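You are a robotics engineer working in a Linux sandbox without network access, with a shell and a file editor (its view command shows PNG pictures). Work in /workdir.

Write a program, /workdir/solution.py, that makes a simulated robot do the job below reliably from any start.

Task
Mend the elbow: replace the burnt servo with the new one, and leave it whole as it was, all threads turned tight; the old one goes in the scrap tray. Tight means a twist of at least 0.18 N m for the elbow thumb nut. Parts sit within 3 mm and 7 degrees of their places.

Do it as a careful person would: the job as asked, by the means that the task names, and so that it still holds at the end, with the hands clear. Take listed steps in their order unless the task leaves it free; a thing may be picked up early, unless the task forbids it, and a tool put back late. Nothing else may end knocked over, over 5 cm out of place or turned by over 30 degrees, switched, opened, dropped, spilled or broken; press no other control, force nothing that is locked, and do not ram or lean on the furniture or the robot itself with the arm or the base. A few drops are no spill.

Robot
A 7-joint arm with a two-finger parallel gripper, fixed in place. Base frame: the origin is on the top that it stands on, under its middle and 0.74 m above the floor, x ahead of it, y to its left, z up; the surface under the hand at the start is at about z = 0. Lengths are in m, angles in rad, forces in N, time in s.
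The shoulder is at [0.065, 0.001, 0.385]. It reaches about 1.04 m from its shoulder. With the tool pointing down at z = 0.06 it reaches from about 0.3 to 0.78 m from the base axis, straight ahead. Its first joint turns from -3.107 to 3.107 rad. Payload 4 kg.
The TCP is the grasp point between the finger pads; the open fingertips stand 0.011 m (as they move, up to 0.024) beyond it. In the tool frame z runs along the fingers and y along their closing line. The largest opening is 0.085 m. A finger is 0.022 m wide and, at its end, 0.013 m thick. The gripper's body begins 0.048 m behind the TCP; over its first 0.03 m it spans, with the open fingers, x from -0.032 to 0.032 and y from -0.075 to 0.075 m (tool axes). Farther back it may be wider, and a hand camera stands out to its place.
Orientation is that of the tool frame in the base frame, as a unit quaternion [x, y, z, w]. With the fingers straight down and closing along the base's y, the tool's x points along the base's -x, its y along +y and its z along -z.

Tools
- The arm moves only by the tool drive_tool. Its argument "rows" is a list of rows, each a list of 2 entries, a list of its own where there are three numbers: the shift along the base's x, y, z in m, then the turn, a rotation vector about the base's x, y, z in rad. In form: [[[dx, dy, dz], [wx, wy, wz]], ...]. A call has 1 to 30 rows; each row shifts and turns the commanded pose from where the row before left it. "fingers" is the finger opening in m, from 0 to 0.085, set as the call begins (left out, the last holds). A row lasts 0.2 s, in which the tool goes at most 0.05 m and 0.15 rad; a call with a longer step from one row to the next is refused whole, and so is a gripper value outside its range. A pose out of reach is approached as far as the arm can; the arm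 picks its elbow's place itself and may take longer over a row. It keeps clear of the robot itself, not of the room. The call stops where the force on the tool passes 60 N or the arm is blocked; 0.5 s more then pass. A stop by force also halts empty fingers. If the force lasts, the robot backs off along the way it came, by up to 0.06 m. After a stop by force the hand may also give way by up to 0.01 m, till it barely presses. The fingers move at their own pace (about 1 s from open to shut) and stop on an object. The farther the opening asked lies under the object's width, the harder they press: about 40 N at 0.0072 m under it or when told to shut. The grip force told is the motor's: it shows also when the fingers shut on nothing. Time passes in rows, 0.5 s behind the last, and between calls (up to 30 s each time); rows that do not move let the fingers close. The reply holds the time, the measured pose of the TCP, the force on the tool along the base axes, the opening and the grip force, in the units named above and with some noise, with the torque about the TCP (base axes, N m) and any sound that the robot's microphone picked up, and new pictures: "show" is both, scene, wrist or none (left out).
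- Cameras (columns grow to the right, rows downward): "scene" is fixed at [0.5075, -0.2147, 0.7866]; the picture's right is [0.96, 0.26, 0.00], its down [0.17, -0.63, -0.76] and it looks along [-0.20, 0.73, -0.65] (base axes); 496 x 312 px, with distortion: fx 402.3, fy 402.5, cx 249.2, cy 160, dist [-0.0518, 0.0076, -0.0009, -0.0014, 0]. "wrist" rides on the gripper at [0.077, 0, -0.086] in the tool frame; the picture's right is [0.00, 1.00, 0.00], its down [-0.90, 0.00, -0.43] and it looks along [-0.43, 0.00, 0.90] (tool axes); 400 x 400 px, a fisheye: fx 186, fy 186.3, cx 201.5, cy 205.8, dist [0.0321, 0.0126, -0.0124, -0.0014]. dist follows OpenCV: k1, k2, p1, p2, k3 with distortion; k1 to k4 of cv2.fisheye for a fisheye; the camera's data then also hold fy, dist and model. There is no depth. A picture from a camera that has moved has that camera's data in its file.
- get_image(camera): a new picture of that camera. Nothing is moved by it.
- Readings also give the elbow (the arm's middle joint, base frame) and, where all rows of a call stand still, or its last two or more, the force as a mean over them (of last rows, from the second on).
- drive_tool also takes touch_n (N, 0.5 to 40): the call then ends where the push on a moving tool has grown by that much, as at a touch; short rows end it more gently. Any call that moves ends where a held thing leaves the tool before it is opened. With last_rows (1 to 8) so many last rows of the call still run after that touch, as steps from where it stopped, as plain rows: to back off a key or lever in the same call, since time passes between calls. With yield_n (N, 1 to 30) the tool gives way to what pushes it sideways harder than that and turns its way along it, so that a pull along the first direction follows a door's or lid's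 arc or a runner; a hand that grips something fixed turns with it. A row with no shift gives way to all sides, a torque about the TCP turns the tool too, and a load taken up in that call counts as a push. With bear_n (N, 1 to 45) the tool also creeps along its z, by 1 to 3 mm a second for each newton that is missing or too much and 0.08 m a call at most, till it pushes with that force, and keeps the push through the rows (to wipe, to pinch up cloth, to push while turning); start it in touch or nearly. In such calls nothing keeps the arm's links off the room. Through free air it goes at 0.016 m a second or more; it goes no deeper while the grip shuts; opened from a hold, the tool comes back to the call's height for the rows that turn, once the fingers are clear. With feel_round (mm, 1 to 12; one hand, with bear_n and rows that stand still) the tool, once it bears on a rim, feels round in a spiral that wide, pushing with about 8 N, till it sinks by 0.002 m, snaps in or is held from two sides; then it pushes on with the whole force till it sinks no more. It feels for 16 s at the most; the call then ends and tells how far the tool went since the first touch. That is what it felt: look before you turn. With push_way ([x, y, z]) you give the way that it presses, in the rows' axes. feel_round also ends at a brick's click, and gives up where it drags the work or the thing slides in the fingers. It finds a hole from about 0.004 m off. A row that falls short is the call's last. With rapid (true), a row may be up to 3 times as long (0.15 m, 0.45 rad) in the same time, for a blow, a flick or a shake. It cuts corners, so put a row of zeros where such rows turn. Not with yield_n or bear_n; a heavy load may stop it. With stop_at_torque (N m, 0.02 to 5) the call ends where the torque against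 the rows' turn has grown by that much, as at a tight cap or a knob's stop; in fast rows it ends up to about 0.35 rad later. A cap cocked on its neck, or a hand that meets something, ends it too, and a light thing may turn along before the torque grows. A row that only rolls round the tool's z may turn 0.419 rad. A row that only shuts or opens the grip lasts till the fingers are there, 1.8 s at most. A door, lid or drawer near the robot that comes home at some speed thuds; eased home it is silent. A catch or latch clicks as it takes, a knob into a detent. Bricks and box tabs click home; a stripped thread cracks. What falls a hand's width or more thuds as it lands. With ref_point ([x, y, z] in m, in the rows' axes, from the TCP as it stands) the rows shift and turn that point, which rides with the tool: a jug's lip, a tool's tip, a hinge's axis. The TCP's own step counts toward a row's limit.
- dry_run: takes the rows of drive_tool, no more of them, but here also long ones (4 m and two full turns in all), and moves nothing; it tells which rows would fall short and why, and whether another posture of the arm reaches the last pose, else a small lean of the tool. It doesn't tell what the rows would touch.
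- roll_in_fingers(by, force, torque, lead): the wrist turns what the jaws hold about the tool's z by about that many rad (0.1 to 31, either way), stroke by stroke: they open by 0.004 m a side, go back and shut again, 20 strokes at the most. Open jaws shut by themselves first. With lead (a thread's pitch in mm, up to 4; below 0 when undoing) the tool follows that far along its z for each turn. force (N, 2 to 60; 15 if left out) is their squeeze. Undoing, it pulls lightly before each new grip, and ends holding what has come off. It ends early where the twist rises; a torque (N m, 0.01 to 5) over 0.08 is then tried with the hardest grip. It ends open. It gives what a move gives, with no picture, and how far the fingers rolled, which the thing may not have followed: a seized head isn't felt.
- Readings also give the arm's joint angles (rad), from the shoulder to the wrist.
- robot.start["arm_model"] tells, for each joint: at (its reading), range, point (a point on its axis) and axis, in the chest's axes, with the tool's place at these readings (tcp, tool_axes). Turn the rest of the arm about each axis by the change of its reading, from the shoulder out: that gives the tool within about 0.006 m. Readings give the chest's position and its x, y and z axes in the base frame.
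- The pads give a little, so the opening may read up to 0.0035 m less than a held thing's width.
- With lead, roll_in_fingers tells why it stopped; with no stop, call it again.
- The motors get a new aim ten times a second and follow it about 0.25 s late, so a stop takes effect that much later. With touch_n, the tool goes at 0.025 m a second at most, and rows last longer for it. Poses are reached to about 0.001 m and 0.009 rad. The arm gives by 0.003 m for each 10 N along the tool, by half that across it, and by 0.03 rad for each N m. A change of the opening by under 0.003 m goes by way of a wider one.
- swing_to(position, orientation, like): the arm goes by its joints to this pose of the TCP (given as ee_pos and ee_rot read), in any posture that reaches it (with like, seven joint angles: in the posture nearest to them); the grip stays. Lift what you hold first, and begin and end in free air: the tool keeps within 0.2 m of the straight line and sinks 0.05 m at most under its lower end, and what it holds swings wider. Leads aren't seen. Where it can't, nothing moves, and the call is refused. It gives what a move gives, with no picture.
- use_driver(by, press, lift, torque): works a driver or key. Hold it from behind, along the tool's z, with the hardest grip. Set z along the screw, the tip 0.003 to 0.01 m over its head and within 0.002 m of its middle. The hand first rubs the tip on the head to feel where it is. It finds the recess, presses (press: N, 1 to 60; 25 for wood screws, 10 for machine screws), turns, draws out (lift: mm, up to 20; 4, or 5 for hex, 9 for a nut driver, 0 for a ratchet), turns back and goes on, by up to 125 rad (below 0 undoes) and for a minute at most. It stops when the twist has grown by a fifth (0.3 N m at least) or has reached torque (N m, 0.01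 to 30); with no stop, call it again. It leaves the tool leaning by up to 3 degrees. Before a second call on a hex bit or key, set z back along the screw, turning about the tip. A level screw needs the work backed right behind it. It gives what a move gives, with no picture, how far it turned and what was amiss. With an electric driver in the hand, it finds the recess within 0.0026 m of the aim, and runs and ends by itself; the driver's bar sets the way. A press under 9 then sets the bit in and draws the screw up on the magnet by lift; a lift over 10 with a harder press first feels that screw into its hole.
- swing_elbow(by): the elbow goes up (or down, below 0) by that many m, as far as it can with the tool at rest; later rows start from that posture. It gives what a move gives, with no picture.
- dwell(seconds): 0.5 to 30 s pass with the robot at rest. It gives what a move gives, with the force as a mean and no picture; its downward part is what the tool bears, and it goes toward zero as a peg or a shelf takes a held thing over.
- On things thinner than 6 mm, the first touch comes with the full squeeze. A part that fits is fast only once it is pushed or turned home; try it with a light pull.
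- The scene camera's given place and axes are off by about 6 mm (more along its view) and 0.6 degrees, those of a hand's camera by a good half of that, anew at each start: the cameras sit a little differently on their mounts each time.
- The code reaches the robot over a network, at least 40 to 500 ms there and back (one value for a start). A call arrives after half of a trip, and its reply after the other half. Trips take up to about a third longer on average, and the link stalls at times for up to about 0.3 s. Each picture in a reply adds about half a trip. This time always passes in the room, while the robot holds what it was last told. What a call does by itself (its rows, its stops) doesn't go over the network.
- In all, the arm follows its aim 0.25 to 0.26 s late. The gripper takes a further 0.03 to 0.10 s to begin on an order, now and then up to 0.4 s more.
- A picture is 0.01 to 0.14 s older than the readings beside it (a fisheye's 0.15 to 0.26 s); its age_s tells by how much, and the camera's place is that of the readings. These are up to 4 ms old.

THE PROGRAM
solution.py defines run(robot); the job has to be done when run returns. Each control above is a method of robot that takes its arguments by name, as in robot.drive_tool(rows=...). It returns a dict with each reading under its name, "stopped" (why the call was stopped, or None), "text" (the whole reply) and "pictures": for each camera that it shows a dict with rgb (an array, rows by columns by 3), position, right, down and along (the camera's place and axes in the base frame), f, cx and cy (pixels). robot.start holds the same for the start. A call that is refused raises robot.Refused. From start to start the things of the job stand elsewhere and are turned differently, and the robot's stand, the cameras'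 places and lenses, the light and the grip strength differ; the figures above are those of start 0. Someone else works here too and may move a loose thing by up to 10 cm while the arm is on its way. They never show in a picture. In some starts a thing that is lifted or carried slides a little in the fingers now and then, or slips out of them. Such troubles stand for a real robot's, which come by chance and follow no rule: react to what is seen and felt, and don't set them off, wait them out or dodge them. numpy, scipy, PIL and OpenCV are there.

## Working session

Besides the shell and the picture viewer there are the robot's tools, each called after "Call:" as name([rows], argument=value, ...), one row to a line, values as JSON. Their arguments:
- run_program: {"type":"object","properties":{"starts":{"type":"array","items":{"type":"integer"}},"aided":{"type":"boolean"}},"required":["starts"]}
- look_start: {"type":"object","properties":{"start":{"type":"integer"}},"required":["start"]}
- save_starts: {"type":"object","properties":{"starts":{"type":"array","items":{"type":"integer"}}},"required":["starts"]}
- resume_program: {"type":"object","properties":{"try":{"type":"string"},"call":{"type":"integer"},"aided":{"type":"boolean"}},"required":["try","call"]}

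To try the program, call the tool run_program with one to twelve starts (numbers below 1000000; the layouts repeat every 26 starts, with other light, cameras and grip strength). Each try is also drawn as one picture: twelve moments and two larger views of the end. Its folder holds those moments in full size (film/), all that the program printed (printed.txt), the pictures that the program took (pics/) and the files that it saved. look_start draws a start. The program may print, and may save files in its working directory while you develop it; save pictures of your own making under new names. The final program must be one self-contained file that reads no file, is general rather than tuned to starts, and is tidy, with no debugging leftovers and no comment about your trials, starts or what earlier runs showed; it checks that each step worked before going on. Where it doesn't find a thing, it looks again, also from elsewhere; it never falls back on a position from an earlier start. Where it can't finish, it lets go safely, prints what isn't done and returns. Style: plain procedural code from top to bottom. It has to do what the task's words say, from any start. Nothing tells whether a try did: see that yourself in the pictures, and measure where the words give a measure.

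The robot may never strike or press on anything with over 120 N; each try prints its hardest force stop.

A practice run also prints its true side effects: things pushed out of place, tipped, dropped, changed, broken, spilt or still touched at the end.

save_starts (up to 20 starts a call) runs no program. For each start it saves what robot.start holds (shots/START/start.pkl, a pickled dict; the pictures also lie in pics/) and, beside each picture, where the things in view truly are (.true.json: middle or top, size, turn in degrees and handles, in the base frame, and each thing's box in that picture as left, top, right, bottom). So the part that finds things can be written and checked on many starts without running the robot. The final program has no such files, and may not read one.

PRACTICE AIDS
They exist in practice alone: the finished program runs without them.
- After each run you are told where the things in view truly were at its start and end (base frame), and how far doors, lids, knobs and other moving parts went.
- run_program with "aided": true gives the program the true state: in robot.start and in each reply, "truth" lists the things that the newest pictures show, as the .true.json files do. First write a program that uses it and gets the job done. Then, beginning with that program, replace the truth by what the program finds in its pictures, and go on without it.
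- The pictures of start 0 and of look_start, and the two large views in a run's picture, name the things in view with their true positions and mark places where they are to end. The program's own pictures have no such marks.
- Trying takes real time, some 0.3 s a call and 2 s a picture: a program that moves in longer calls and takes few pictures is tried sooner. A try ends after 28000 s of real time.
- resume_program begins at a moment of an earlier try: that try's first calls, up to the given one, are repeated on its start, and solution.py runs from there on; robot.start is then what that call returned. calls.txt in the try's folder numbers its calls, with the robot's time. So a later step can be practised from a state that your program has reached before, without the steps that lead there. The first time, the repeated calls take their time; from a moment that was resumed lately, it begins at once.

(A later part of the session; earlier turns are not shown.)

```bash
cd /workdir && cat dev/p5_job.py
```

```text
# ---------------------------------------------------------------- choosing grips and places

SLACK = 0.017
TRIES = 12
LEANS = np.array([frame(turn=(roll, 0, 0)) @ pointing_down(pitch=pitch)
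                  for roll, pitch in grid(np.linspace(-0.7, 0.7, 15), np.linspace(-1.2, 1.2, 25))])
EASY_LEAN = 0.65
NUDGES = [(0, 0), (0.0012, 0), (-0.0012, 0), (0, 0.0012), (0, -0.0012)]


def seat_tool(job, part, grip):
    """The tool's pose that puts a part, held so, on its seat; a nut may be turned any way."""
    turns = np.arange(0, 2 * PI, PI / 12) if part.screwed else [0]
    return min((seat_of(job, part) @ frame(yaw=yaw) @ inverse(grip) for yaw in turns), key=lambda t: abs(twist(t)))


def suits_seat(job, part, grip, width, room):
    """Whether the hand, holding the part so, can bring it to its seat and open there."""
    tool = seat_tool(job, part, grip)
    return (abs(twist(tool)) < MOST_TWIST and tool[2, 2] < -0.99
            and clearance(job, room, tool, points_on(hand_shape(width + SLACK / 2)))[0] > 0)


def fits_round(job, room, tool, opening):
    """Whether the open fingers have room at this pose, and haven't been stopped on the way to it before."""
    blocked = any(distance(tool, old) < 0.008 and abs(tool[:3, 1] @ old[:3, 1]) > 0.95 for old in job.blocked)
    return not blocked and clearance(job, room, tool, points_on(hand_shape(opening)[:2]))[0] > 0


def tries_at(job, tool):
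    return sum(distance(tool, old) < 0.015 and angle(tool, old) < 0.4 for old in job.tried)


def upright_grips(job, part):
    """The ways to grip a part where it stands: a cost, its pose in the tool frame, its width, the opening.

    The horn is best held with its pins one behind the other, as the camera then sees exactly how it is turned.
    """
    room, options = room_among(job, things(job, but=part)), []
    for (yaw, width), spot, pitch, slack in product(part.grips, part.spots, (0, -0.3, 0.3), (SLACK, SLACK / 2)):
        height = part.rise - PAD + 0.011 * abs(pitch)
        tool = within_reach(part.pose @ pointing_down(*spot, height, yaw, pitch) @ frame(z=-PAD))
        grip = inverse(tool) @ part.pose
        gap = clearance(job, room, tool, points_on(hand_shape(width + slack)))[0]
        cost = 30 * max(0.02 - gap, 0) + 2 * abs(pitch) + 4 * abs(grip[1, 2]) + 15 * np.hypot(*spot)
        cost += 0.1 * abs(twist(tool)) + 0.1 * abs(twist(seat_tool(job, part, grip))) + 0.4 * (slack < SLACK)
        cost += 0 if suits_seat(job, part, grip, width, room) else 1
        cost += 0.5 * (part.shape is HORN and abs(grip[0, 1]) < 0.9)
        square = abs(twist(tool)) < MOST_TWIST and abs(grip[1, 2]) < 0.17
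        if square and gap > -0.015 and fits_round(job, room, tool, width + slack):
            options.append((cost, grip, width, width + slack))
    return options


def best_lean(part, grip, hand, most=PI):
    """The lean of the tool, and its cost, that sets a part, held so, on the bench so that it best drops upright."""
    ups, lean = LEANS[:, 2, :3].T, PI - tilt(LEANS)
    drop = np.min(apply(grip, points_on(part.shape)) @ ups, 0) - np.min(hand @ ups, 0)
    left = tilt(LEANS @ grip)
    cost = np.maximum(left, 0.2 + 0.5 * left) + 0.45 * lean ** 2 + 30 * np.maximum(drop, 0) + 9 * (drop > 0.01)
    cost += 99 * (lean > most)
    return LEANS[np.argmin(cost)], cost.min()


def fallen_grips(job, part):
    """The ways to grip a part that has fallen over; those that let the hand turn it farthest up cost least."""
    room, body, options = room_among(job, things(job, but=part)), part.shape[0], []
    skin = np.vstack([at_height(piece.outline, z) for piece in part.shape if piece.z1 > piece.z0
                      for z in np.linspace(piece.z0, piece.z1, 9)])
    floor = apply(part.pose, points_on(part.shape))[:, 2].min()
    uphill = np.arctan2(part.pose[2, 1], part.pose[2, 0]) if part.round else 0
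    ways = [part.pose[:3, :3] @ way for way in (UP, -UP, *(frame(yaw=uphill + yaw)[:3, 1] for yaw, _ in part.grips))]
    for way, spot in product([way for way in ways if abs(way[2]) < 0.72], part.spots):
        upright = pointing_down(*apply(part.pose, [*spot, (body.z0 + body.z1) / 2]), np.arctan2(-way[0], way[1]))
        x, y, _ = apply(inverse(upright) @ part.pose, skin).T
        left, right = np.percentile(y[abs(x) < 0.015], [0, 100])
        upright, width = upright @ frame(y=(left + right) / 2), right - left
        fingers, hand = points_on(hand_shape(width)[:2]), points_on(hand_shape(width + SLACK) + WRIST)
        for pitch, lift in product(np.linspace(-0.6, 0.6, 13), (0, 0.006, 0.012)):
            tool = upright @ frame(turn=(0, pitch, 0)) @ frame(z=-PAD)
            tool = raised(tool, lift + max(floor + 0.003 - apply(tool, np.vstack([fingers, hand]))[:, 2].min(), 0))
            grip = inverse(tool) @ part.pose
            x, y, z = apply(grip, skin).T
            between = y[(abs(x) < 0.009) & (z < finger_reach(width) - 0.002)]
            gap = clearance(job, room, tool, hand)[0]
            if (len(between) > 5 and np.ptp(between) > width - 0.005 and gap > -0.012 and at_ease(job, tool[None])[0]
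                    and fits_round(job, room, tool, width + SLACK)):
                cost = 0 if part.shape is BURNT_SERVO else best_lean(part, grip, hand)[1]
                cost += 0.45 * pitch ** 2 + 0.3 * abs(way[2]) + 0.05 * abs(twist(tool))
                cost += 20 * max(0.01 - gap, 0) + (gap < 0) + 2 * np.hypot(*spot) + 10 * lift
                cost += 40 * (width - np.ptp(between))
                options.append((cost, grip, np.ptp(between), width + SLACK))
    return options


def spots_for(job, posture):
    """Poses of the held part all over the bench; a hand that leans far for it does so in the plane of the arm."""
    tool = posture @ inverse(job.grip)
    if PI - tilt(tool) < EASY_LEAN:
        places = grid(np.arange(-0.45, 0.45, 0.015), np.arange(-0.3, 0.3, 0.01), [0])
        turns = heading(job.aim) - heading(job.jig @ tool) + np.arange(8) * PI / 4
        return job.jig @ spread(places, yaws(turns) @ posture)
    turns = yaws(np.array([0, PI]) - np.arctan2(tool[1, 2], tool[0, 2])) @ frame(*-tool[:2, 3]) @ posture
    ahead = spread(grid(np.arange(0.3, 0.7, 0.01), [0], [0]), turns)
    planes = frame(*FIRST_AXIS) @ yaws(bearing(job.jig) + np.arange(-1, 1, 0.02))
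    return np.concatenate(planes[:, None] @ ahead)


def free_spot(job, posture, extra):
    """A pose on the bare bench where the held part can be set down in a posture, with room for some extra points.

    It lies close by, with room all round, and the way to it leads over the jig as little as may be; or it is None.
    """
    part, here = job.held, job.aim @ job.grip
    known, new_servo = things(job), job.parts[-1]
    if part is not new_servo and on_bench(job, new_servo):
        known.append(([solid(disc(45), 0, 44)], new_servo.pose))
    room = room_among(job, known)
    hand = apply(inverse(job.grip), points_on(hand_shape(job.width + SLACK) + WRIST))
    points = np.vstack([points_on(part.shape), hand, extra])
    spots = spots_for(job, posture)
    tools = spots @ inverse(job.grip)
    usable = (radius(tools) > 0.29) & (bearing(tools) < MAST_BEARING) & at_ease(job, tools)
    spots, tools = spots[usable], tools[usable]
    lowest = points[apply(posture, points)[:, 2] < 0.016]
    margin = job.margin[cells_of(job, apply_each(spots, lowest[::3]))[:2]].min(1)
    spots, tools, margin = spots[margin > 0.01], tools[margin > 0.01], margin[margin > 0.01]
    gap = np.concatenate([clearance(job, room, some, points) for some in np.array_split(spots, 10)])
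    ways = spots[:, :3, 3] - here[:3, 3]
    over_jig = sum(depth_in(JIG[0], apply(inverse(job.jig), here[:3, 3] + share * ways)) > -0.01
                   for share in np.linspace(0, 1, 20)) / 20
    spins = abs(twist(tools) - last_joint(job))
    cost = np.linalg.norm(ways[:, :2], axis=1) * (1 + 2 * over_jig) + 0.1 * spins
    cost += 20 * np.maximum(0.03 - gap, 0) + 3 * np.maximum(abs(radius(tools) - 0.51) - 0.16, 0)
    cost += 8 * np.maximum(0.045 - margin, 0) + np.maximum(0.15 - margin, 0)
    return next((spots[k] for k in np.argsort(cost)[:200:10] if gap[k] > 0.004 and can_reach(job, tools[k])), None)


# ---------------------------------------------------------------- handling parts

def fit_in_hand(job, view, grip, leeway):
    pose, share, _ = fit([view], job.held.shape, view.tool @ grip, leeway, axes=view.tool @ frame(z=PAD))
    return inverse(view.tool) @ (by_pins(view, pose) if job.held.shape is HORN else pose), share


def watch(job):
    """Measure how the held part lies in the fingers. False if it has slid, or is gone."""
    if not holds(job):
        return False
    view, before = look(job), job.grip
    sag = 0.04 if len(job.held.shape[0].outline) > 100 else 0.008
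    job.grip, share = fit_in_hand(job, view, before, [0.0003, 0.001, 0.002, 0.015, sag, 0.05])
    slides = [frame(*shift) for shift in grid([-0.007, 0, 0.007], [0], [-0.009, -0.003, 0.003, 0.009])]
    slides += [frame(z=0.02, turn=(0, pitch, 0)) @ frame(z=-0.02) for pitch in (-0.4, -0.25, -0.1, 0.1, 0.25, 0.4)]
    slid, best = max((fit_in_hand(job, view, slide @ before, [0.003, 0.001, 0.003, 0.015, 0.06, 0.05])
                      for slide in slides), key=lambda result: result[1])
    if best > share + 0.15:
        job.grip = slid
    return max(share, best) > 0.45 and distance(job.grip, before) < 0.003 and angle(job.grip, before) < 0.1


def let_go(job):
    """Open the fingers and draw the hand back from the part."""
    part, job.held = job.held, None
    part.pose = tool_pose(job.reply) @ job.grip
    set_fingers(job, job.width + SLACK)
    move(job, job.aim @ frame(z=-0.05), step=0.012)


def note_loss(job):
    """The held part has left the fingers: find where it has come to rest."""
    part, job.held = job.held, None
    part.pose = tool_pose(job.reply) @ job.grip
    rise(job, max(job.aim[2, 3], 0.16))
    set_fingers(job, 0.07)
    find(job, part)


def roll(job, **how):
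    take_reply(job, job.robot.roll_in_fingers(**how))
    return job.reply["text"]


def unscrew(job):
    """Turn the nut between the fingers off its stud; False if it isn't held in the end."""
    return any("come off" in roll(job, by=-31, force=25, torque=0.6, lead=-1) for _ in range(5))


def tighten(job):
    """Run the nut down its stud and give it a last firm turn; False if the twist never rises."""
    if not any("rose to the torque" in roll(job, by=31, force=15, torque=0.25, lead=1) for _ in range(4)):
        return False
    roll(job, by=1, force=15, torque=0.33, lead=1)
    return True


def way_out(job, part):
    """The level shift that brings a part farthest into the open."""
    room, body = room_among(job, things(job, but=part)), points_on(part.shape) + 0.002 * UP
    ways = np.array([[frame(*length * way) @ part.pose for length in (0.01, 0.02, 0.035)] for way in NORMALS])
    margins = np.minimum(job.margin[cells_of(job, ways[..., :3, 3])[:2]] - 0.02, 0.2 - abs(radius(ways) - 0.5))
    gaps = np.minimum(clearance(job, room, ways, body).reshape(margins.shape), margins)
    headroom = clearance(job, room, ways[:, -1], apply(inverse(part.pose), [middle_of(part) + 0.06 * UP]))
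    return ways[np.argmax(np.minimum(gaps, 10 * gaps).sum(1) + headroom), -1] @ inverse(part.pose)


def drag(job, part, shift):
    """Press on a part with the shut fingers and slide it over the bench."""
    room, hand, tip = room_among(job, things(job, but=part)), points_on(hand_shape(0) + WRIST), finger_reach(0)
    body, presses = apply(part.pose, np.vstack([rims_of(piece) for piece in part.shape])), []
    for spot, yaw, pitch in product(part.spots[np.hypot(*part.spots.T) < 0.03], ANGLES, np.linspace(-0.6, 0.6, 5)):
        place = apply(part.pose, [*spot, part.shape[0].z1 / 2])[:2]
        top = body[np.linalg.norm(body[:, :2] - place, axis=1) < 0.024, 2].max()
        tool = within_reach(pointing_down(*place, top + 0.011 * abs(pitch), yaw, pitch) @ frame(z=-tip), (0, 0, tip))
        gap = clearance(job, room, [tool, shift @ tool], hand).min()
        if gap > -0.01 and (at_ease(job, tool[None])[0] if pitch else abs(twist(tool)) < MOST_TWIST):
            cost = 100 * (max(0.01 - gap, 0) + top) + 10 * np.hypot(*spot) + 0.1 * abs(twist(tool)) + abs(pitch)
            presses.append((cost + 0.5 * tries_at(job, tool), tool))
    presses.sort(key=lambda press: press[0])
    set_fingers(job, 0)
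    tool = next((tool for _, tool in presses[:40] if can_reach(job, tool)), None)
    if tool is None or on_seat(job, part, part.lead):
        raise RuntimeError(f"the {part.name} is out of the hand's reach")
    job.tried.append(tool)
    if travel(job, raised(tool, 0.015)):
        move(job, raised(tool, -0.008), step=0.002, touch_n=3)
        move(job, shift @ job.aim, step=0.002, bear_n=6, push_way=[0, 0, -1])
        part.pose = shift @ part.pose
    move(job, raised(job.aim, 0.06), step=0.02)
    set_fingers(job, 0.06)
    relocate(job, part)


def close_in(job, part):
    """Bring the open fingers round the part, looking at it on the way. False if they don't get there."""
    options = (fallen_grips if has_fallen(part) else upright_grips)(job, part)
    options = sorted(options, key=lambda option: option[0] + 0.5 * tries_at(job, part.pose @ inverse(option[1])))[:40]
    option = next((option for option in options if can_reach(job, part.pose @ inverse(option[1]))), None)
    if option is None:
        if not (part.shape is BURNT_SERVO and in_tray(job, part)):
            drag(job, part, way_out(job, part))
        return False
    _, job.grip, job.width, opening = option
    job.tried.append(part.pose @ inverse(job.grip))
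    set_fingers(job, opening)
    views = []
    for height in (0.06, 0):
        was, tool = part.pose, raised(part.pose @ inverse(job.grip), height)
        if height:
            arrived = travel(job, tool)
        else:
            arrived = move(job, tool, step=0.004, touch_n=4) or distance(job.aim, tool) < 0.003
        views.append(look(job))
        seen = confirm(job, part, views[-1:]) or height > 0 and not has_fallen(part) and search(job, part, views)
        unmoved = seen and distance(was, part.pose) < (0.015 if height else 0.004) and angle(was, part.pose) < 0.3
        if not (arrived and unmoved):
            if unmoved and not on_seat(job, part, part.lead):
                job.blocked.append(raised(tool, -height))
            rise(job, tool[2, 3] + 0.06)
            if not seen:
                find(job, part)
            return False
    return confirm(job, part, views)


def grasp(job, part):
    """Grip the part, unscrewing it if need be; stand it up instead if it must stand and has fallen. True if held."""
    if part.pose is None:
        find(job, part)
    if not close_in(job, part):
        return False
    job.grip, part.placed = inverse(tool_pose(job.reply)) @ part.pose, False
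    threaded = part.screwed and on_seat(job, part, part.lead)
    if threaded and not unscrew(job):
        rise(job, job.aim[2, 3] + 0.06)
        return False
    set_fingers(job, 0)
    job.held = part
    if not holds(job):
        job.blocked += [] if on_seat(job, part, part.lead) else [job.aim]
        let_go(job)
        return False
    if has_fallen(part) and part.shape is not BURNT_SERVO:
        put_down(job)
        return False
    leeway = [0.0003, 0.0015, 0.003 if threaded else 0.001, 0.02, 0.01, 0.08]
    job.grip, _ = fit_in_hand(job, look(job), job.grip, leeway)
    return True


def landing(job, most):
    """The posture in which the held part can be set down, the hand leaning so far at most, and its drop to upright."""
    if not leans(job.grip):
        return np.eye(4), np.eye(4)
    body, hand = points_on(job.held.shape), points_on(hand_shape(job.width + SLACK) + WRIST)
    posture = best_lean(job.held, job.grip, hand, most)[0] @ job.grip
    posture[:3, 3] -= apply(posture, job.held.middle)
    posture[2, 3] -= apply(posture, np.vstack([body, apply(inverse(job.grip), hand)]))[:, 2].min()
    foot, axis = min(apply(posture, body), key=lambda point: point[2]), np.cross(posture[:3, 2], UP)
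    drop = turned_about(foot, axis / max(np.linalg.norm(axis), 1e-6) * tilt(posture))
    return posture, inverse(posture) @ drop @ posture


def place_for(job):
    """Where to set the held part down so that it can be gripped again, and its pose once it has dropped upright."""
    part, (yaw, width) = job.held, job.held.grips[0]
    tool = inverse(job.grip) if part.screwed and not leans(job.grip) else pointing_down(z=part.rise, yaw=yaw)
    needs = np.vstack([points_on(part.shape), apply(tool, points_on(hand_shape(width + SLACK)[:-1]))])
    for most in (PI, EASY_LEAN, 0.33):
        posture, drop = landing(job, most)
        spot = free_spot(job, posture, apply(drop, needs))
        if spot is not None:
            return spot, spot @ drop
    raise RuntimeError(f"there is no room on the bench for the {part.name}")


def put_down(job):
    """Set the held part on the bare bench, as nearly upright as the hand can turn it, and see how it stands."""
    part, upright = job.held, not leans(job.grip)
    for _ in range(TRIES):
        if not holds(job):
            return note_loss(job)
        spot, rest = place_for(job)
        if travel(job, raised(spot @ inverse(job.grip), 0.025)):
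            if upright:
                watch(job)
            tool = spot @ inverse(job.grip)
            if holds(job):
                move(job, raised(tool, -0.012), step=0.002, touch_n=2.5)
            if holds(job) and job.aim[2, 3] < tool[2, 3] + 0.012:
                let_go(job)
                part.pose = rest
                return relocate(job, part) if upright else find(job, part)
        if holds(job):
            job.unknown[footprint(job, apply(spot, points_on(part.shape)))] = 0.1
    raise RuntimeError(f"the {part.name} can't be set down")


def takes_thread(job):
    """Give the held nut a first turn while bearing on it, and try with a light pull whether its thread has taken."""
    take_reply(job, job.robot.drive_tool(rows=[[[0, 0, 0], [0, 0, -0.2]]] * 10, bear_n=5))
    pressed = job.aim
    for force in (5, 7):
        move(job, raised(pressed, 0.01), step=0.001, touch_n=force)
    return holds(job) and distance(tool_pose(job.reply), pressed) < 0.002


def insert(job):
    """Lower the held part onto its seat. False if it has slid in the fingers or doesn't go in."""
    part = job.held
    if not (suits_seat(job, part, job.grip, job.width, room_among(job, things(job)))
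            and travel(job, raised(seat_tool(job, part, job.grip), part.lead + 0.012))):
        return False
    for nudge in NUDGES:
        if not watch(job):
            return False
        tool = seat_tool(job, part, job.grip) @ frame(*nudge)
        for height in (0.007, 0.003):
            move(job, raised(tool, part.lead + height), step=0.003, touch_n=4)
        lowest = job.aim[2, 3]
        for force in (4, 8):
            move(job, raised(tool, -0.005), step=0.001, touch_n=force)
            lowest = min(lowest, job.aim[2, 3])
        if not holds(job):
            return False
        if takes_thread(job) if part.screwed else lowest < tool[2, 3] + 0.002:
            return True
        move(job, raised(job.aim, tool[2, 3] + part.lead + 0.012 - job.aim[2, 3]), step=0.003, touch_n=15)
    return False


# ---------------------------------------------------------------- the steps of the job

def take_off(job, part):
    """Take a part off the jig and leave it on the bench."""
    for _ in range(TRIES):
        if not on_bench(job, part) and grasp(job, part):
            put_down(job)
        if on_bench(job, part):
            return
    raise RuntimeError(f"the {part.name} doesn't come off")


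def in_tray(job, part):
    if part.pose is None or job.tray is None:
        return False
    return np.all(np.abs(apply(inverse(job.tray), middle_of(part))) < [0.06, 0.045, 0.035])


def tray_tool(job):
    """The tool's pose that sets the held part in the middle of the tray, the fingers along its long side."""
    tool = landing(job, 0.01)[0] @ inverse(job.grip)
    across = np.arctan2(tool[1, 1], tool[0, 1])
    tools = [job.tray @ frame(z=0.004, yaw=yaw - across) @ tool for yaw in (0, PI)]
    return within_reach(min(tools, key=lambda tool: abs(twist(tool))), job.grip[:3, 3])


def lay_in_tray(job):
    """Set the held part down in the tray, after seeing from close by that the tray still stands there."""
    part = job.held
    for _ in range(TRIES):
        was = job.tray
        arrived = travel(job, raised(tray_tool(job), 0.07))
        if not holds(job):
            return note_loss(job)
        view = look(job)
        paint(view.clear, view, apply(view.tool @ job.grip, points_on(part.shape)), 0)
        if not sight_tray(job, [view]):
            find_tray(job)
        elif arrived and distance(was, job.tray) < 0.02:
            tool = tray_tool(job)
            move(job, raised(tool, 0.05))
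            move(job, raised(tool, -0.015), step=0.003, touch_n=2.5)
            if job.aim[2, 3] < tool[2, 3] + 0.02:
                let_go(job)
                if tilt(part.pose) < 0.5:
                    part.pose = frame(*part.pose[:2, 3], job.tray[2, 3] + 0.004, yaw_of(part.pose))
                views, part.placed = [look(job)], True
                return sight_tray(job, views) and (confirm(job, part, views) or search(job, part, views))
    raise RuntimeError("the scrap tray can't be reached")


def scrap(job, part):
    """Take the burnt servo out and leave it in the tray."""
    for _ in range(TRIES):
        if not in_tray(job, part) and grasp(job, part):
            lay_in_tray(job)
        if in_tray(job, part):
            return
    raise RuntimeError(f"the {part.name} doesn't get into the tray")


def fit_on_seat(job):
    """Set the held part on its seat, turn it tight if it is a nut, and see that it sits well."""
    part = job.held
    if not insert(job):
        return put_down(job)
    tight = not part.screwed or tighten(job)
    let_go(job)
    views = [look(job)]
    if not (confirm(job, part, views, seat_of(job, part)) or confirm(job, part, views)):
        find(job, part)
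    part.placed = tight and on_seat(job, part, 0.002)


def put_on(job, part):
    """Take a part from the bench and fit it."""
    for _ in range(TRIES):
        if not part.placed and grasp(job, part):
            fit_on_seat(job)
        if part.placed:
            return
    raise RuntimeError(f"the {part.name} doesn't go onto its seat")


def check_tray(job, part):
    """See that the burnt servo still lies in the tray, and put it back if not. If it fell in, set it down anew."""
    find_tray(job)
    if part.pose is None or not confirm(job, part, [look(job)]):
        find(job, part)
    for _ in range(4):
        if not part.placed and grasp(job, part):
            lay_in_tray(job)
    scrap(job, part)


def attempt(job, step, part):
    """Do a step that takes a part off. If the part falls out of sight or reach, it is left to be fetched later."""
    try:
        step(job, part)
    except RuntimeError:
        if job.held or on_seat(job, part, part.lead):
            raise


def mend(job):
    """Do what is still to be done of the job."""
    *nuts, bridge, forearm, horn, burnt_servo, new_servo = job.parts
    if not all(part.placed for part in (*nuts, new_servo)):
        for part in (*nuts, bridge, forearm, horn):
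            attempt(job, take_off, part)
        for part in (*nuts, bridge, forearm, horn):
            take_off(job, part)
    attempt(job, scrap, burnt_servo)
    for part in (new_servo, horn, forearm, bridge, *nuts):
        put_on(job, part)
    check_tray(job, burnt_servo)


def stand_back(job):
    """Leave the hand open and empty, well over the bench."""
    if job.held and holds(job):
        try:
            put_down(job)
        except (RuntimeError, job.robot.Refused):
            if job.held:
                move(job, at_level(job.aim, 0), step=0.004, touch_n=3)
    if job.held:
        let_go(job)
    rise(job, 0.25)


def report(job, trouble):
    *upper, burnt_servo, new_servo = job.parts
    undone = [] if in_tray(job, burnt_servo) else ["put the burnt servo in the scrap tray"]
    undone += [f"fit the {part.name}" for part in (new_servo, *upper[::-1]) if not part.placed]
    print(f"Stopped, as {trouble}. Not done: {'; '.join(undone) or 'the last look into the tray'}.")


def run(robot):
    job = SimpleNamespace(robot=robot, parts=new_parts(), mount=np.zeros(6), jig=None, tray=None, held=None,
                          tried=[], blocked=[])
    take_reply(job, robot.start)
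    try:
        survey(job)
        try:
            mend(job)
        except Exception as trouble:
            print(f"Going over it once more, as {trouble}.")
            stand_back(job)
            ready_arm(job)
            mend(job)
        print("Done: the new servo is in, both nuts are tight, and the burnt servo is in the tray.")
    except Exception as trouble:
        report(job, trouble)
    stand_back(job)
```

```bash
cd /workdir && cat dev/p4_find.py
```

```text
# ---------------------------------------------------------------- finding things

def seat_of(job, part):
    return job.jig @ frame(*part.seat)


def on_seat(job, part, height):
    """Whether the part is in line with its seat and at most so far over it."""
    if part.pose is None:
        return False
    x, y, z = (inverse(seat_of(job, part)) @ part.pose)[:3, 3]
    turned = 0 if part.screwed else angle(seat_of(job, part), part.pose)
    return np.hypot(x, y) < 0.0025 and -0.005 < z < height and turned < 0.06


def has_fallen(part):
    return part.pose is not None and tilt(part.pose) > 0.1


def middle_of(part):
    return apply(part.pose, part.middle)


def on_bench(job, part):
    return part.pose is not None and not has_fallen(part) and cells_of(job, part.pose[:3, 3])[2] < 0.005


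def colour_inside(views, shape, pose):
    """How much of the shape's own colour shows just inside the rim of its top."""
    body = shape[0]
    points = apply(pose, at_height(body.outline - 0.003 * body.normals, body.z1 - 0.002))
    pixels = [(view, project(view, points)) for view in views]
    return (sum(sample(view.clear * view.colours[body.colour], at).sum() for view, at in pixels)
            / max(sum(sample(view.clear, at).sum() for view, at in pixels), 0.3 * len(points)))


def measure(job, part, views, pose):
    """The part's exact pose near the given one, and the share of its edges that the pictures bear out."""
    others, colour = things(job, but=part), part.shape[0].colour
    if tilt(pose) > 0.1:
        leeway = [0.003, 0.003, 0.001, 0.03, 0.03, 0.08]
        pose, share, _ = fit(views, part.in_full, pose, leeway, frame(*apply(pose, part.middle)), others)
        return pose, share * (agreement(views, part.shape, pose[None], -0.001)[0] > 0.28)
    engaged = distance(pose, seat_of(job, part)) < 0.012
    leeway = [0.0005, 0.0005, 0.003, 0.01, 0.01, 0.04] if engaged else [0.003, 0.003, 0, 0, 0, 0.08]
    pose, share, _ = fit(views, part.shape, pose, leeway, others=others)
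    if len(part.alike) > 1:
        turned = [pose @ frame(yaw=yaw) for yaw in part.alike]
        tint = [sum(sample(view.colours[colour], project(view, apply(each, part.marks))).mean() for view in views)
                for each in turned]
        if np.min(tint) < tint[np.argmin(np.abs(part.alike))] - 0.2 * len(views):
            pose, share, _ = fit(views, part.shape, turned[np.argmin(tint)], leeway, others=others)
    if part.shape is HORN:
        pose = by_pins(views[-1], pose)
    return pose, share * (colour_inside(views, part.shape, pose) > 0.4)


def confirm(job, part, views, pose=None, least=0.43):
    """Whether the pictures show the part about at its last pose, or at the given one; if so, note it exactly."""
    pose, share = measure(job, part, views, part.pose if pose is None else pose)
    if share > least:
        part.pose = pose
    return share > least


def places_for(job, part, views, highest):
    """Where the part may lie: in plain sight on the bench or on a thing up to some height, where its colour shows."""
    heights = height_map(job, things(job, but=part))
    if part.pose is None:
        heights[(job.unknown > 0) & (job.unknown < 0.16)] = 0
    usable = (np.indices(MAP_SIZE) % 2 == 0).all(0) & (job.margin > 0) & (heights < highest)
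    places = apply(job.jig, (MAP_POINTS + heights.reshape(-1, 1) * UP)[usable.ravel()])
    places = places[np.linalg.norm(places - FIRST_AXIS, axis=1) > 0.2]
    for other in job.parts:
        both_dark = {part.shape[0].colour, other.shape[0].colour} <= {"dark", "scorched"}
        if both_dark and other is not part and other.pose is not None:
            places = places[np.linalg.norm(places - middle_of(other), axis=1) > 0.5 * other.size[0] + 0.008]
    places = places[showing(views, part.shape[0].colour, places + part.middle[2] * UP)]
    tops, in_sight = places[:, None] + part.shape[0].z1 * UP, np.zeros(len(places), bool)
    for view in views:
        rays = tops + np.linspace(0, 1, 80)[:, None] * (camera_pose(view)[:3, 3] - tops)
        rows, columns, z = cells_of(job, rays)
        in_sight |= np.all(z > heights[rows, columns], 1)
    return places[in_sight]


def search(job, part, views):
    """Whether the pictures show the part standing upright somewhere; if so, note the likeliest pose."""
    places, finds = places_for(job, part, views, 0.03), []
    turns = [0] if part.round else np.arange(0, 2 * PI, PI / 15)
    was = 0 if part.pose is None else yaw_of(part.pose)
    for _ in range(4):
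        pose, score = best_match(views, part.shape, spread(places, yaws(was + np.array(turns))))
        if score < 0.5:
            break
        places = places[np.linalg.norm(places - pose[:3, 3], axis=1) > 0.015]
        if part.shape is BRIDGE and abs(wrap(yaw_of(pose) - was)) > PI / 2:
            pose = pose @ frame(yaw=PI)
        pose, share = measure(job, part, views, pose)
        score = np.mean([agreement([view], part.shape, pose[None]) for view in views])
        if share > 0.55:
            finds.append((share + score - (0 if part.pose is None else distance(pose, part.pose)), pose))
    if finds:
        part.pose = max(finds, key=lambda find: find[0])[1]
    return bool(finds)


def lookouts(job, near):
    """Poses of the hand from which to search: over the given pose first, then along the whole bench."""
    close = hand_over(near, 0.22)
    room = clearance(job, room_among(job, things(job)), raised(close, -0.03), points_on(hand_shape(0.085)))[0]
    yield close if room > 0.02 else hand_over(near, LOOKOUT)
    for pose in (near, job.jig, job.jig @ frame(-0.25, -0.05), job.jig @ frame(0.3, -0.05)):
        for turned in (0, PI / 2, -PI / 2):
            yield hand_over(pose, LOOKOUT, turned, farthest=0.6)


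def centred(part):
    return shifted(part.shape, *-part.middle)


def postures(part, count):
    """Poses of the part's middle as it lies on any of its sides, turned to some count of directions."""
    sides = [frame(z=part.size[2] / 2)]
    sides += [frame(z=part.size[1 - k] / 2, turn=PI / 2 * np.eye(3)[k]) for k in (0, 1) if part.size[1 - k] < 0.06]
    return np.concatenate([yaws(np.arange(count) * PI / count) @ side for side in sides])


def glimpse(job, part, view, ruled_out, within):
    """The pose of the part's middle that best explains a picture, whichever way up it lies, or None."""
    places = places_for(job, part, [view], 0.098)
    if part.pose is not None:
        places = places[np.linalg.norm(places[:, :2] - middle_of(part)[:2], axis=1) < within]
    for place in ruled_out:
        places = places[np.linalg.norm(places[:, :2] - place[:2], axis=1) > 0.025]
    pose, score = best_match([view], centred(part), spread(places, postures(part, 6 if part.size.max() < 0.06 else 18)))
    return pose if score > 0.45 else None


def look_round(job, part):
    """Pictures of the place where a part is thought to be, from three sides and as close as there is room for."""
    heights, views = cv2.dilate(height_map(job, things(job)), np.ones((13, 13))), []
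    place, over, hand = middle_of(part), max(0.11, part.size.max()), points_on(hand_shape(0.085) + hand_shape(0))
    for turned in np.sign(last_joint(job) + 1e-6) * np.array([2.1, 0, -2.1]):
        tool = within_reach(hand_over(frame(*place), place[2] + over, turned, 1) @ frame(0.04), (-0.04, 0, over))
        tool = raised(tool, max(sinking(job, heights, tool[None], hand)[0] + 0.025, 0))
        if travel(job, tool):
            views.append(look(job))
    return views


def climb(job, part, views, middles, heights=None):
    """Better poses of the part's middle by ever smaller shifts and turns; given a map of heights, lying flat on it."""
    random, shape, count = np.random.default_rng(0), centred(part), len(middles)
    for step in np.geomspace(0.012, 0.001, 14):
        shifts, turns = random.normal(0, step, (2, count, 70, 3)) * random.random((2, count, 70, 1))
        turns *= max(2 / part.size.max(), 30) * (np.ones(3) if heights is None else UP)
        trials = np.repeat(middles, 70, 0)
        trials[:, :3, :3] = Rotation.from_rotvec(turns.reshape(-1, 3)).as_matrix() @ trials[:, :3, :3]
        trials[:, :3, 3] += shifts.reshape(-1, 3)
        trials[::70] = middles
        if heights is not None:
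            trials[:, 2, 3] += sinking(job, heights, trials, points_on(shape))
        scores = agreement(views, shape, trials, -0.001).reshape(count, 70)
        middles = trials[70 * np.arange(count) + np.argmax(scores, 1)]
    return middles[np.argsort(-scores.max(1))]


def aslant(part, views, guess):
    """The two likeliest poses of the part's middle near a guess, if it may be propped up on something."""
    steps, slopes = np.linspace(-0.03, 0.03, 7), np.linspace(-0.9, 0.9, 13)
    turns = [frame(yaw=yaw_of(guess), turn=slope * axis) for slope in slopes for axis in np.eye(3)[:2]]
    poses = spread(guess[:3, 3] + grid(steps, steps, np.arange(-0.01, 0.07, 0.01)), np.array(turns))
    return poses[np.argsort(-scores_of(views, centred(part), poses))[:2]]


def marks_seen(views, part, pose):
    """Above 0 if metal shows where the part's pins would be seen at this pose, below 0 if none does."""
    points, total = apply(pose, part.marks - 0.002 * UP), 0
    for view in views if len(points) else []:
        pixels = project(view, points)
        seen = sample(view.clear, pixels) * ~hidden(points, camera_pose(view)[:3, 3], [(part.shape[:1], pose)])
        total += np.mean(seen * (sample(cv2.dilate(view.colours[part.metal], np.ones((2, 2))), pixels) - 0.3))
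    return total / len(views)


def overlap(points, known):
    """How deep some points lie in the bench or in one of the known things."""
    deepest = 0
    for shape, pose in known:
        local = apply(inverse(pose), points)
        for piece in shape:
            depths = [depth_in(piece, local), piece.z1 - local[:, 2], local[:, 2] - piece.z0]
            deepest = max(deepest, np.min(depths, 0).max())
    return deepest


def likelihood(job, part, views, pose):
    """The part's exact pose near the given one, whichever way up, and how much speaks for it: about 1 to 2 if true."""
    others, body = things(job, but=part), points_on(part.shape)
    leeway = [0.003, 0.003, 0.002, 0.05, 0.05, 0.1]
    pose, share, _ = fit(views, part.in_full, pose, leeway, frame(*apply(pose, part.middle)), others)
    afloat = -sinking(job, height_map(job, others), pose[None], body)[0]
    sunk = max(-cells_of(job, apply(pose, body))[2].min(), overlap(apply(pose, body), others))
    score = 1.4 * share + 0.6 * agreement(views, part.shape, pose[None], -0.001)[0] + marks_seen(views, part, pose)
    score -= min(40 * max(afloat, 0), 0.3) + 100 * max(sunk - 0.0015, 0)
    return pose, score + 0.1 * (abs(pose[2, :3]).max() > 0.995) - 0.02 * tilt(pose)


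def is_blue(views, part, pose):
    points = apply(pose, at_height(part.shape[0].outline, part.middle[2] / 2))
    return max(sample(view.colours["blue"], project(view, points)).mean() for view in views) > 0.1


def is_taken(job, part, place):
    """Whether another part of the same kind is known to be at that place."""
    twins = [other for other in job.parts if other is not part and other.shape is part.shape]
    return any(other.pose is not None and np.linalg.norm(middle_of(other) - place) < 0.013 for other in twins)


def pose_from(job, part, views, guess):
    """The part's pose, whichever way up it lies, from pictures taken round a guess; None if it isn't there."""
    heights = cv2.erode(height_map(job, things(job, but=part)) * (job.unknown == 0), np.ones((3, 3)))
    seeds = frame(*guess[:2, 3], guess[2, 3] - part.size.min() / 2, yaw_of(guess)) @ postures(part, 4)
    flat = [climb(job, part, views, side, heights)[0] for side in np.split(seeds, len(seeds) // 4)]
    free = climb(job, part, views, np.concatenate([seeds, aslant(part, views, guess)]))
    results = []
    for middle, flip in product([*flat, *free[:3]], PI * np.eye(4, 3)):
        turned = [middle @ frame(turn=flip) @ frame(*-part.middle) @ frame(yaw=yaw) for yaw in part.alike]
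        results.append(likelihood(job, part, views, max(turned, key=lambda pose: marks_seen(views, part, pose))))
    for pose, _ in sorted(results, key=lambda result: -result[1])[:4]:
        results += [likelihood(job, part, views, frame(*0.005 * way) @ pose) for way in NORMALS[::4]]
    pose, score = max(results, key=lambda result: result[1])
    colour = np.mean([agreement([view], part.shape, pose[None], -0.001) for view in views])
    other_servo = part.metal == "brass" and is_blue(views, part, pose) != (part.shape is SERVO)
    if score + colour < 1.68 or other_servo or is_taken(job, part, apply(pose, part.middle)):
        return None
    if tilt(pose) > 0.1:
        return pose
    level = frame(*pose[:3, 3], yaw_of(pose))
    sunk = sinking(job, heights, level[None], points_on(part.shape))[0]
    return measure(job, part, views, raised(level, sunk if abs(sunk) < 0.003 else 0))[0]


def find(job, part):
    """Find a part that is not where it was thought to be, and see how it lies."""
    was, ruled_out = part.pose, []
    for tool in lookouts(job, job.jig if was is None else was):
        if not travel(job, tool):
            continue
        view = look(job)
        fell_back = was is not None and distance(was, seat_of(job, part)) < 0.06
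        if fell_back and confirm(job, part, [view], seat_of(job, part), 0.6):
            return
        for within in (0.15, 2):
            guess = glimpse(job, part, view, ruled_out, within)
            if guess is None:
                continue
            part.pose = guess @ frame(*-part.middle)
            views = look_round(job, part)
            part.pose = pose_from(job, part, views, guess) if views else None
            if part.pose is not None:
                return
            part.pose = was
            ruled_out.append(guess[:3, 3])
    part.pose = None
    raise RuntimeError(f"the {part.name} is nowhere to be seen")


def relocate(job, part):
    """See where a part stands that the hand has just left."""
    views = [look(job)]
    if has_fallen(part) or not (confirm(job, part, views) or search(job, part, views)):
        find(job, part)


def sight_tray(job, views):
    """Whether the pictures show the tray; if so, note its pose."""
    places = apply(job.jig, grid(np.arange(-0.7, 0.7, 0.008), np.arange(-0.5, 0.5, 0.008), [0]))
    places = places[showing(views, "red", places + 0.02 * UP)]
    pose, score = best_match(views, TRAY, spread(places, yaws(np.arange(0, PI, PI / 15))), slack=0.005)
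    if score > 0.45:
        guesses = [pose] if job.tray is None else [pose, job.tray]
        fits = [fit(views, TRAY, guess, [0.004, 0.004, 0, 0, 0, 0.06]) for guess in guesses]
        job.tray = max(fits, key=lambda result: result[1])[0]
    return score > 0.45


def find_tray(job):
    for tool in lookouts(job, job.jig if job.tray is None else job.tray):
        if travel(job, tool) and sight_tray(job, [look(job)]):
            return
    raise RuntimeError("the scrap tray is nowhere to be seen")


def sight_elbow(views, whole):
    """The jig's rough pose and how sure it is, from the orange forearm and what lies around it."""
    places = grid(np.arange(-0.9, 1, 0.008), np.arange(-0.95, 0.95, 0.008), [0])
    places = places[showing(views, "orange", places + 0.08 * UP)]
    pose, score = best_match(views, shifted(whole, -0.065, 0, 0), spread(places, yaws(np.arange(0, 2 * PI, PI / 18))))
    return (None, 0) if pose is None else (pose @ frame(-0.065), score)


def calibrate(job, views, whole):
    """Fit the jig's pose and the error of the hand camera's mount to pictures taken at several yaws."""
    leeway = [0.005, 0.005, 0.0007, 0.002, 0.002, 0.03, 0.004, 0.004, 0.006, 0.008, 0.008, 0.008]
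    job.jig, share, job.mount = fit(views, whole, job.jig, leeway, radii=(5, 4, 3, 2, 1.5, 1.5))
    for view in views:
        view.mount = job.mount
    return share > 0.6


def views_from(job, tools):
    return [look(job) for tool in tools if move(job, tool)]


def find_elbow(job, whole):
    """Find the elbow with the fixed camera or by looking around, and return pictures of it from above."""
    first = bearing(job.aim)
    for swing in (0, 0, 0.6, -0.6, 1.2, -1.2, 1.8, -1.8):
        job.reply = job.robot.drive_tool(rows=[STILL], show="both")
        sights = [sight_elbow([view_of(job.reply, camera, job.mount)], whole) for camera in ("scene", "wrist")]
        for pose, score in sorted(sights, key=lambda sight: -sight[1]):
            if score > 0.2:
                turns = np.sign(last_joint(job) + 1e-6) * np.array([PI / 2, 0, -PI / 2])
                views = views_from(job, [hand_over(pose, LOOKOUT, turned, farthest=0.62) for turned in turns])
                job.jig, score = sight_elbow(views, whole)
                if len(views) > 1 and score > 0.25 and calibrate(job, views, whole):
                    return views, turns[::-1]
        move(job, hand_over(frame(*FIRST_AXIS, yaw=first + swing) @ frame(0.45), LOOKOUT + 0.01))
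    raise RuntimeError("the elbow is nowhere to be seen")


def survey(job):
    """Find the elbow, the tray and the new servo, and map the bench."""
    *fitted, new_servo = job.parts
    whole = JIG + [piece for part in fitted for piece in shifted(part.shape, *part.seat)]
    set_fingers(job, 0.085)
    ready_arm(job)
    high, turns = find_elbow(job, whole)
    tools = [hand_over(job.jig, z, turned, farthest=0.7) for z, turned in zip((0.17, 0.2, 0.16), turns)]
    close = views_from(job, tools)
    if not calibrate(job, high + close, whole):
        raise RuntimeError("the elbow doesn't look as the leaflet shows it")
    for part in fitted:
        part.pose, part.placed = seat_of(job, part), True
    map_bench(job, high + close)
    if not sight_tray(job, high):
        find_tray(job)
    if not search(job, new_servo, high):
        find(job, new_servo)
    map_bench(job, high + close)
```

```bash
cd /workdir && cat dev/p3_move.py
```

```text
# ---------------------------------------------------------------- the bench

CELL = 0.0025
MAP_CORNER, MAP_SIZE = np.array([-0.65, -0.45]), (520, 360)
MAP_POINTS = at_height(MAP_CORNER + CELL * grid(*map(np.arange, MAP_SIZE)), 0)
OFF_THE_WALL = MAP_POINTS[:, 1].reshape(MAP_SIZE) < 0.3


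def cells_of(job, points):
    """The cells of the bench's map, which lies in the jig's frame, under some points, and the points' heights."""
    local = apply(inverse(job.jig), points)
    index = np.clip(np.round((local[..., :2] - MAP_CORNER) / CELL).astype(int), 0, np.array(MAP_SIZE) - 1)
    return index[..., 0], index[..., 1], local[..., 2]


def footprint(job, points):
    rows, columns, _ = cells_of(job, points)
    hull = cv2.convexHull(np.c_[columns, rows].astype(np.int32))
    return cv2.fillConvexPoly(np.zeros(MAP_SIZE, np.uint8), hull, 1) > 0


def depth_inside(mask):
    return CELL * cv2.distanceTransform(mask.astype(np.uint8), cv2.DIST_L2, 5)


def things(job, but=None):
    """The shapes and poses of all known things that stand on the bench."""
    known = [(JIG, job.jig), (TRAY_WALLS, job.tray)]
    known += [(part.shape, part.pose) for part in job.parts if part is not but and part is not job.held]
    return [(shape, pose) for shape, pose in known if pose is not None]


def largest_patch(mask, thinnest):
    patches, _ = ndimage.label(ndimage.binary_opening(mask, iterations=thinnest))
    return patches == 1 + np.argmax(np.bincount(patches.ravel(), minlength=2)[1:])


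def map_bench(job, views):
    """Map where the bench top is, and where something unknown stands on it."""
    wood, other = np.zeros(MAP_SIZE, bool), np.zeros(MAP_SIZE, bool)
    for view in views:
        open_view = np.ones_like(view.clear)
        for shape, pose in things(job):
            for piece in shape:
                paint(open_view, view, apply(pose, rims_of(piece)), 0)
        pixels = project(view, apply(job.jig, MAP_POINTS)).reshape(*MAP_SIZE, 2)
        seen = sample(view.clear * cv2.erode(open_view, np.ones((7, 7))), pixels) > 0.99
        is_wood = sample(largest_patch(view.clear * view.colours["wood"] > 0.5, 2).astype(np.float32), pixels) > 0.5
        wood |= seen & is_wood
        other |= seen & ~is_wood
    wood = largest_patch(wood, 3)
    top = footprint(job, apply(job.jig, MAP_POINTS[wood.ravel()]))
    unknown = ndimage.binary_opening(top & other & ~wood, iterations=2)
    unknown = ndimage.binary_fill_holes(ndimage.binary_closing(unknown, iterations=8))
    job.margin = depth_inside(top & OFF_THE_WALL)
    job.unknown = np.where(unknown, np.minimum(0.1 + 0.025 * np.ceil(depth_inside(unknown) / 0.0125), 0.3), 0)


def height_map(job, known):
    heights = job.unknown.copy()
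    for shape, pose in known:
        for piece in [piece for piece in shape if piece.z1 > piece.z0]:
            rims = apply(pose, rims_of(piece))
            under = footprint(job, rims)
            heights[under] = np.maximum(heights[under], round(cells_of(job, rims)[2].max(), 3))
    return heights


def sinking(job, heights, poses, points):
    """For each pose, how far it has to rise till none of its points is under the heights of a map."""
    rows, columns, z = cells_of(job, apply_each(poses, points))
    return np.max(heights[rows, columns] - z, 1)


def room_among(job, known):
    """For each height that occurs, a map of the level distance to whatever stands higher; below 0 inside it."""
    heights = height_map(job, known)
    levels = np.unique(heights)
    gaps = [depth_inside(heights <= level) - depth_inside(heights > level) for level in levels]
    return levels, np.minimum(np.array(gaps) - CELL / 2, 0.1)


def clearance(job, room, poses, points):
    """For each pose, the least level gap between the points that ride on it and the room's things."""
    levels, gaps = room
    rows, columns, heights = cells_of(job, apply_each(np.reshape(poses, (-1, 4, 4)), points))
    return gaps[np.maximum(np.searchsorted(levels, heights, "right") - 1, 0), rows, columns].min(1)


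# ---------------------------------------------------------------- moving

FIRST_AXIS = np.array([0.06, 0.0, 0.0])
SHOULDER = np.array([0.065, 0.0, 0.385])
UPPER_ARM, LOWER_ARM, HAND_LENGTH = 0.421, 0.314, 0.31
ARM_LENGTH = 0.728
MOST_TWIST = 2.8
MAST_BEARING = 1.6
TRUST_IN_READING = 0.4
PAD = 0.015
LOOKOUT = 0.35
STILL = [[0, 0, 0], [0, 0, 0]]


def pointing_down(x=0.0, y=0.0, z=0.0, yaw=0.0, pitch=0.0):
    return frame(x, y, z, yaw, turn=(0, PI + pitch, 0))


def bearing(pose):
    return np.arctan2(pose[..., 1, 3], pose[..., 0, 3] - FIRST_AXIS[0])


def radius(pose):
    return np.hypot(pose[..., 1, 3], pose[..., 0, 3] - FIRST_AXIS[0])


def heading(tool):
    """The yaw that the tool has once its lean is taken out."""
    return np.arctan2(-tool[..., 0, 1] - tool[..., 1, 0], tool[..., 1, 1] - tool[..., 0, 0])


def plumb(tool):
    return pointing_down(*tool[:3, 3], heading(tool))


def twist(tool):
    """About what the last joint reads at this pose; at 0 the hand's camera is on the far side."""
    return wrap(heading(tool) - bearing(tool) + PI)


def hand_over(pose, z, turned=0.0, farthest=0.68):
    """A pose of the hand at a height over a thing, or as near to that as the arm comes with ease."""
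    way, out = bearing(pose), np.clip(radius(pose), 0.33, farthest)
    return pointing_down(FIRST_AXIS[0] + out * np.cos(way), out * np.sin(way), z, way - PI + turned)


def within_reach(tool, pivot=(0, 0, PAD)):
    """The pose, leant outward about the pivot as far as the arm's length demands."""
    about = frame(*apply(tool, pivot), yaw=bearing(tool))
    for lean in np.arange(0, 0.8, 0.004):
        leant = about @ frame(turn=(0, -lean, 0)) @ inverse(about) @ tool
        if np.linalg.norm(apply(leant, [0, 0, -HAND_LENGTH]) - SHOULDER) < ARM_LENGTH:
            break
    return leant


def leans(tools):
    return tools[..., 2, 2] > -0.94


def at_ease(job, tools):
    """Which poses the arm takes with its elbow on top, its wrist over known ground, and no joint near an end."""
    wrists = tools @ frame(z=-HAND_LENGTH)
    length = np.linalg.norm(wrists[:, :3, 3] - SHOULDER, axis=1, keepdims=True)
    line = (wrists[:, :3, 3] - SHOULDER) / length
    side = np.cross(UP, line) / np.linalg.norm(line[:, :2], axis=1, keepdims=True)
    dip = np.arccos(np.clip((LOWER_ARM ** 2 + length ** 2 - UPPER_ARM ** 2) / (2 * LOWER_ARM * length), -1, 1))
    lower_arm = np.cos(dip) * line + np.sin(dip) * np.cross(side, line)
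    x, y, z = np.einsum("ni,nij->jn", lower_arm, tools[:, :3, :3])
    bent = (np.sum(np.cross(lower_arm, tools[:, :3, 2]) * side, 1) > 0.15) & (abs(np.arctan2(y, x)) < 2.6)
    in_line = abs(np.sum(tools[:, :3, 2] * side, 1)) < 0.06
    known = (job.margin[cells_of(job, wrists[:, :3, 3])[:2]] > 0.06) | (radius(wrists) < radius(tools) + 0.03)
    in_reach = (radius(wrists) > 0.26) & (length[:, 0] < ARM_LENGTH - 0.02) & (z > -0.3) & (abs(twist(tools)) < 2.6)
    return (bent | in_line) & known & in_reach


def path(start, goal, joint, step):
    """Poses from start to goal, round the robot's base and turning the way that the last joint allows."""
    swing = wrap(bearing(goal) - bearing(start))
    spin = twist(goal) - joint - wrap(twist(start) - joint)
    spin = wrap(spin) if abs(wrap(spin)) < 0.3 else spin
    lean0, lean1 = (turn_between(plumb(pose), pose) for pose in (start, goal))
    length = distance(start, goal) * (1.6 if abs(swing) > 1 else 1)
    count = int(max(length / step, (abs(spin + swing) + np.linalg.norm(lean1 - lean0)) / 0.13)) + 1
    poses = []
    for share in np.linspace(0, 1, count + 1):
        pose = frame(turn=lean0 + share * (lean1 - lean0)) @ pointing_down(yaw=heading(start) + share * (spin + swing))
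        pose[:3, 3] = start[:3, 3] + share * (goal[:3, 3] - start[:3, 3])
        if abs(swing) > 1:
            way, out = bearing(start) + share * swing, radius(start) + share * (radius(goal) - radius(start))
            pose[:2, 3] = FIRST_AXIS[0] + out * np.cos(way), out * np.sin(way)
        poses.append(pose)
    return poses


def rows_along(poses):
    return [[(b[:3, 3] - a[:3, 3]).tolist(), turn_between(a, b).tolist()] for a, b in zip(poses, poses[1:])]


def last_joint(job):
    return job.reply["joint angles"][6]


def take_reply(job, reply):
    """Note a reply after which the arm's aim is wherever the tool stands."""
    job.reply, job.aim = reply, tool_pose(reply)


def drive(job, goal, step, **options):
    """Send the rows that lead to the goal, and tell why they were stopped, if they were."""
    rows = rows_along(path(job.aim, goal, last_joint(job), step))
    for first in range(0, len(rows), 30):
        take_reply(job, job.robot.drive_tool(rows=rows[first:first + 30], **options))
        if job.reply["stopped"]:
            return job.reply["stopped"]
    return ""


def move(job, goal, step=0.045, **options):
    """Drive the tool to the goal, dipping the elbow past the robot's mast; False if it is stopped or falls short."""
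    goal = within_reach(goal, job.grip[:3, 3] if job.held else (0, 0, PAD))
    stopped = drive(job, goal, step, **options)
    for _ in range(2):
        if "robot's body" in stopped:
            take_reply(job, job.robot.swing_elbow(by=-0.01))
            stopped = drive(job, goal, step, **options)
    if stopped or distance(job.aim, goal) > 0.008 or angle(job.aim, goal) > 0.05:
        return False
    job.aim = frame(*TRUST_IN_READING * (job.aim[:3, 3] - goal[:3, 3])) @ goal
    return True


def route(job, goal):
    """The corners of the lowest way to over the goal that passes over all things. The hand leans only on the spot."""
    points = points_on(hand_shape(job.reply["gripper_width"]) + WRIST)
    if job.held:
        points = np.vstack([points, apply(job.grip, points_on(job.held.shape))])
    heights = cv2.dilate(height_map(job, things(job)), cv2.getStructuringElement(cv2.MORPH_ELLIPSE, (11, 11)))
    stops, corners = [job.aim, *[plumb(pose) for pose in (job.aim, goal) if leans(pose)], goal], []
    for start, end in zip(stops, stops[1:]):
        z = max(min(start[2, 3], LOOKOUT), end[2, 3])
        for _ in range(2):
            way = path(*[within_reach(at_level(pose, z)) for pose in (start, end)], last_joint(job), 0.015)
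            z += max(sinking(job, heights, np.array(way), points).max() + 0.018, 0)
        corners += [at_level(pose, max(min(z, LOOKOUT), end[2, 3])) for pose in (start, end)]
    return corners


def can_reach(job, tool):
    """Whether the arm can come over this pose and go down to it."""
    poses = [job.aim]
    for corner in route(job, raised(tool, 0.06)):
        poses += path(poses[-1], within_reach(corner), last_joint(job), 1)[:0:-4][::-1]
    return "would fall short" not in job.robot.dry_run(rows=rows_along([*poses, tool]))["text"]


def set_fingers(job, opening):
    job.reply = job.robot.drive_tool(rows=[STILL], fingers=opening)


def holds(job):
    return abs(job.reply["gripper_width"] - job.width + 0.001) < 0.004


def at_level(pose, z):
    return raised(pose, z - pose[2, 3])


def rise(job, z):
    """Go straight up to a height, unless the tool is there already."""
    return job.aim[2, 3] > z - 0.001 or move(job, at_level(job.aim, z))


def lift_out(job):
    """Draw the held part gently off what it stands on. False if it is left behind."""
    lifted = move(job, raised(job.aim, job.held.lead + 0.004), step=0.003, touch_n=15)
    if holds(job) and not lifted:
        raise RuntimeError(f"the {job.held.name} doesn't come free")
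    return lifted


def lift_elbow(job):
    """Bring the arm's elbow back on top; it drifts sideways while the hand turns."""
    plane = frame(*FIRST_AXIS, yaw=bearing(job.aim @ frame(z=-HAND_LENGTH)))
    if abs(apply(inverse(plane), job.reply["elbow"])[1]) > 0.1:
        take_reply(job, job.robot.swing_elbow(by=0.3))


def ready_arm(job):
    """Raise the empty hand, and if the shoulder or the wrist is folded over, swing the arm into its usual posture."""
    if not rise(job, LOOKOUT + 0.01):
        raise RuntimeError("the hand can't rise")
    first, *_, sixth, _ = job.reply["joint angles"]
    if abs(wrap(first - bearing(job.aim))) > PI / 2 or sixth < 0:
        move(job, hand_over(job.aim, LOOKOUT + 0.07, np.clip(twist(job.aim), -1.5, 1.5), farthest=0.38))
        usual = [float(bearing(job.aim)), 0.2, 0, 1.6, 0, 1.35, float(twist(job.aim))]
        take_reply(job, job.robot.swing_to(position=job.reply["ee_pos"], orientation=job.reply["ee_rot"], like=usual))


def travel(job, goal):
    """Go up, across and down to the goal, feeling for anything in the way over the last stretch."""
    first, *corners = route(job, goal)
    if job.held and first[2, 3] > job.aim[2, 3] + 0.01 and not lift_out(job):
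        return False
    if not rise(job, first[2, 3]):
        return False
    for corner in corners:
        arrived = move(job, corner)
        if not (arrived and job.held and corner is corners[-1]):
            lift_elbow(job)
        if not arrived:
            return False
    over = corners[-1][2, 3] - goal[2, 3]
    if over > 0.055 and not move(job, raised(goal, 0.04)):
        return False
    return over < 0.001 or move(job, goal, step=0.02, touch_n=4)


def look(job):
    job.reply = job.robot.drive_tool(rows=[STILL], show="wrist")
    return view_of(job.reply, "wrist", job.mount, holding=job.held is not None)
```

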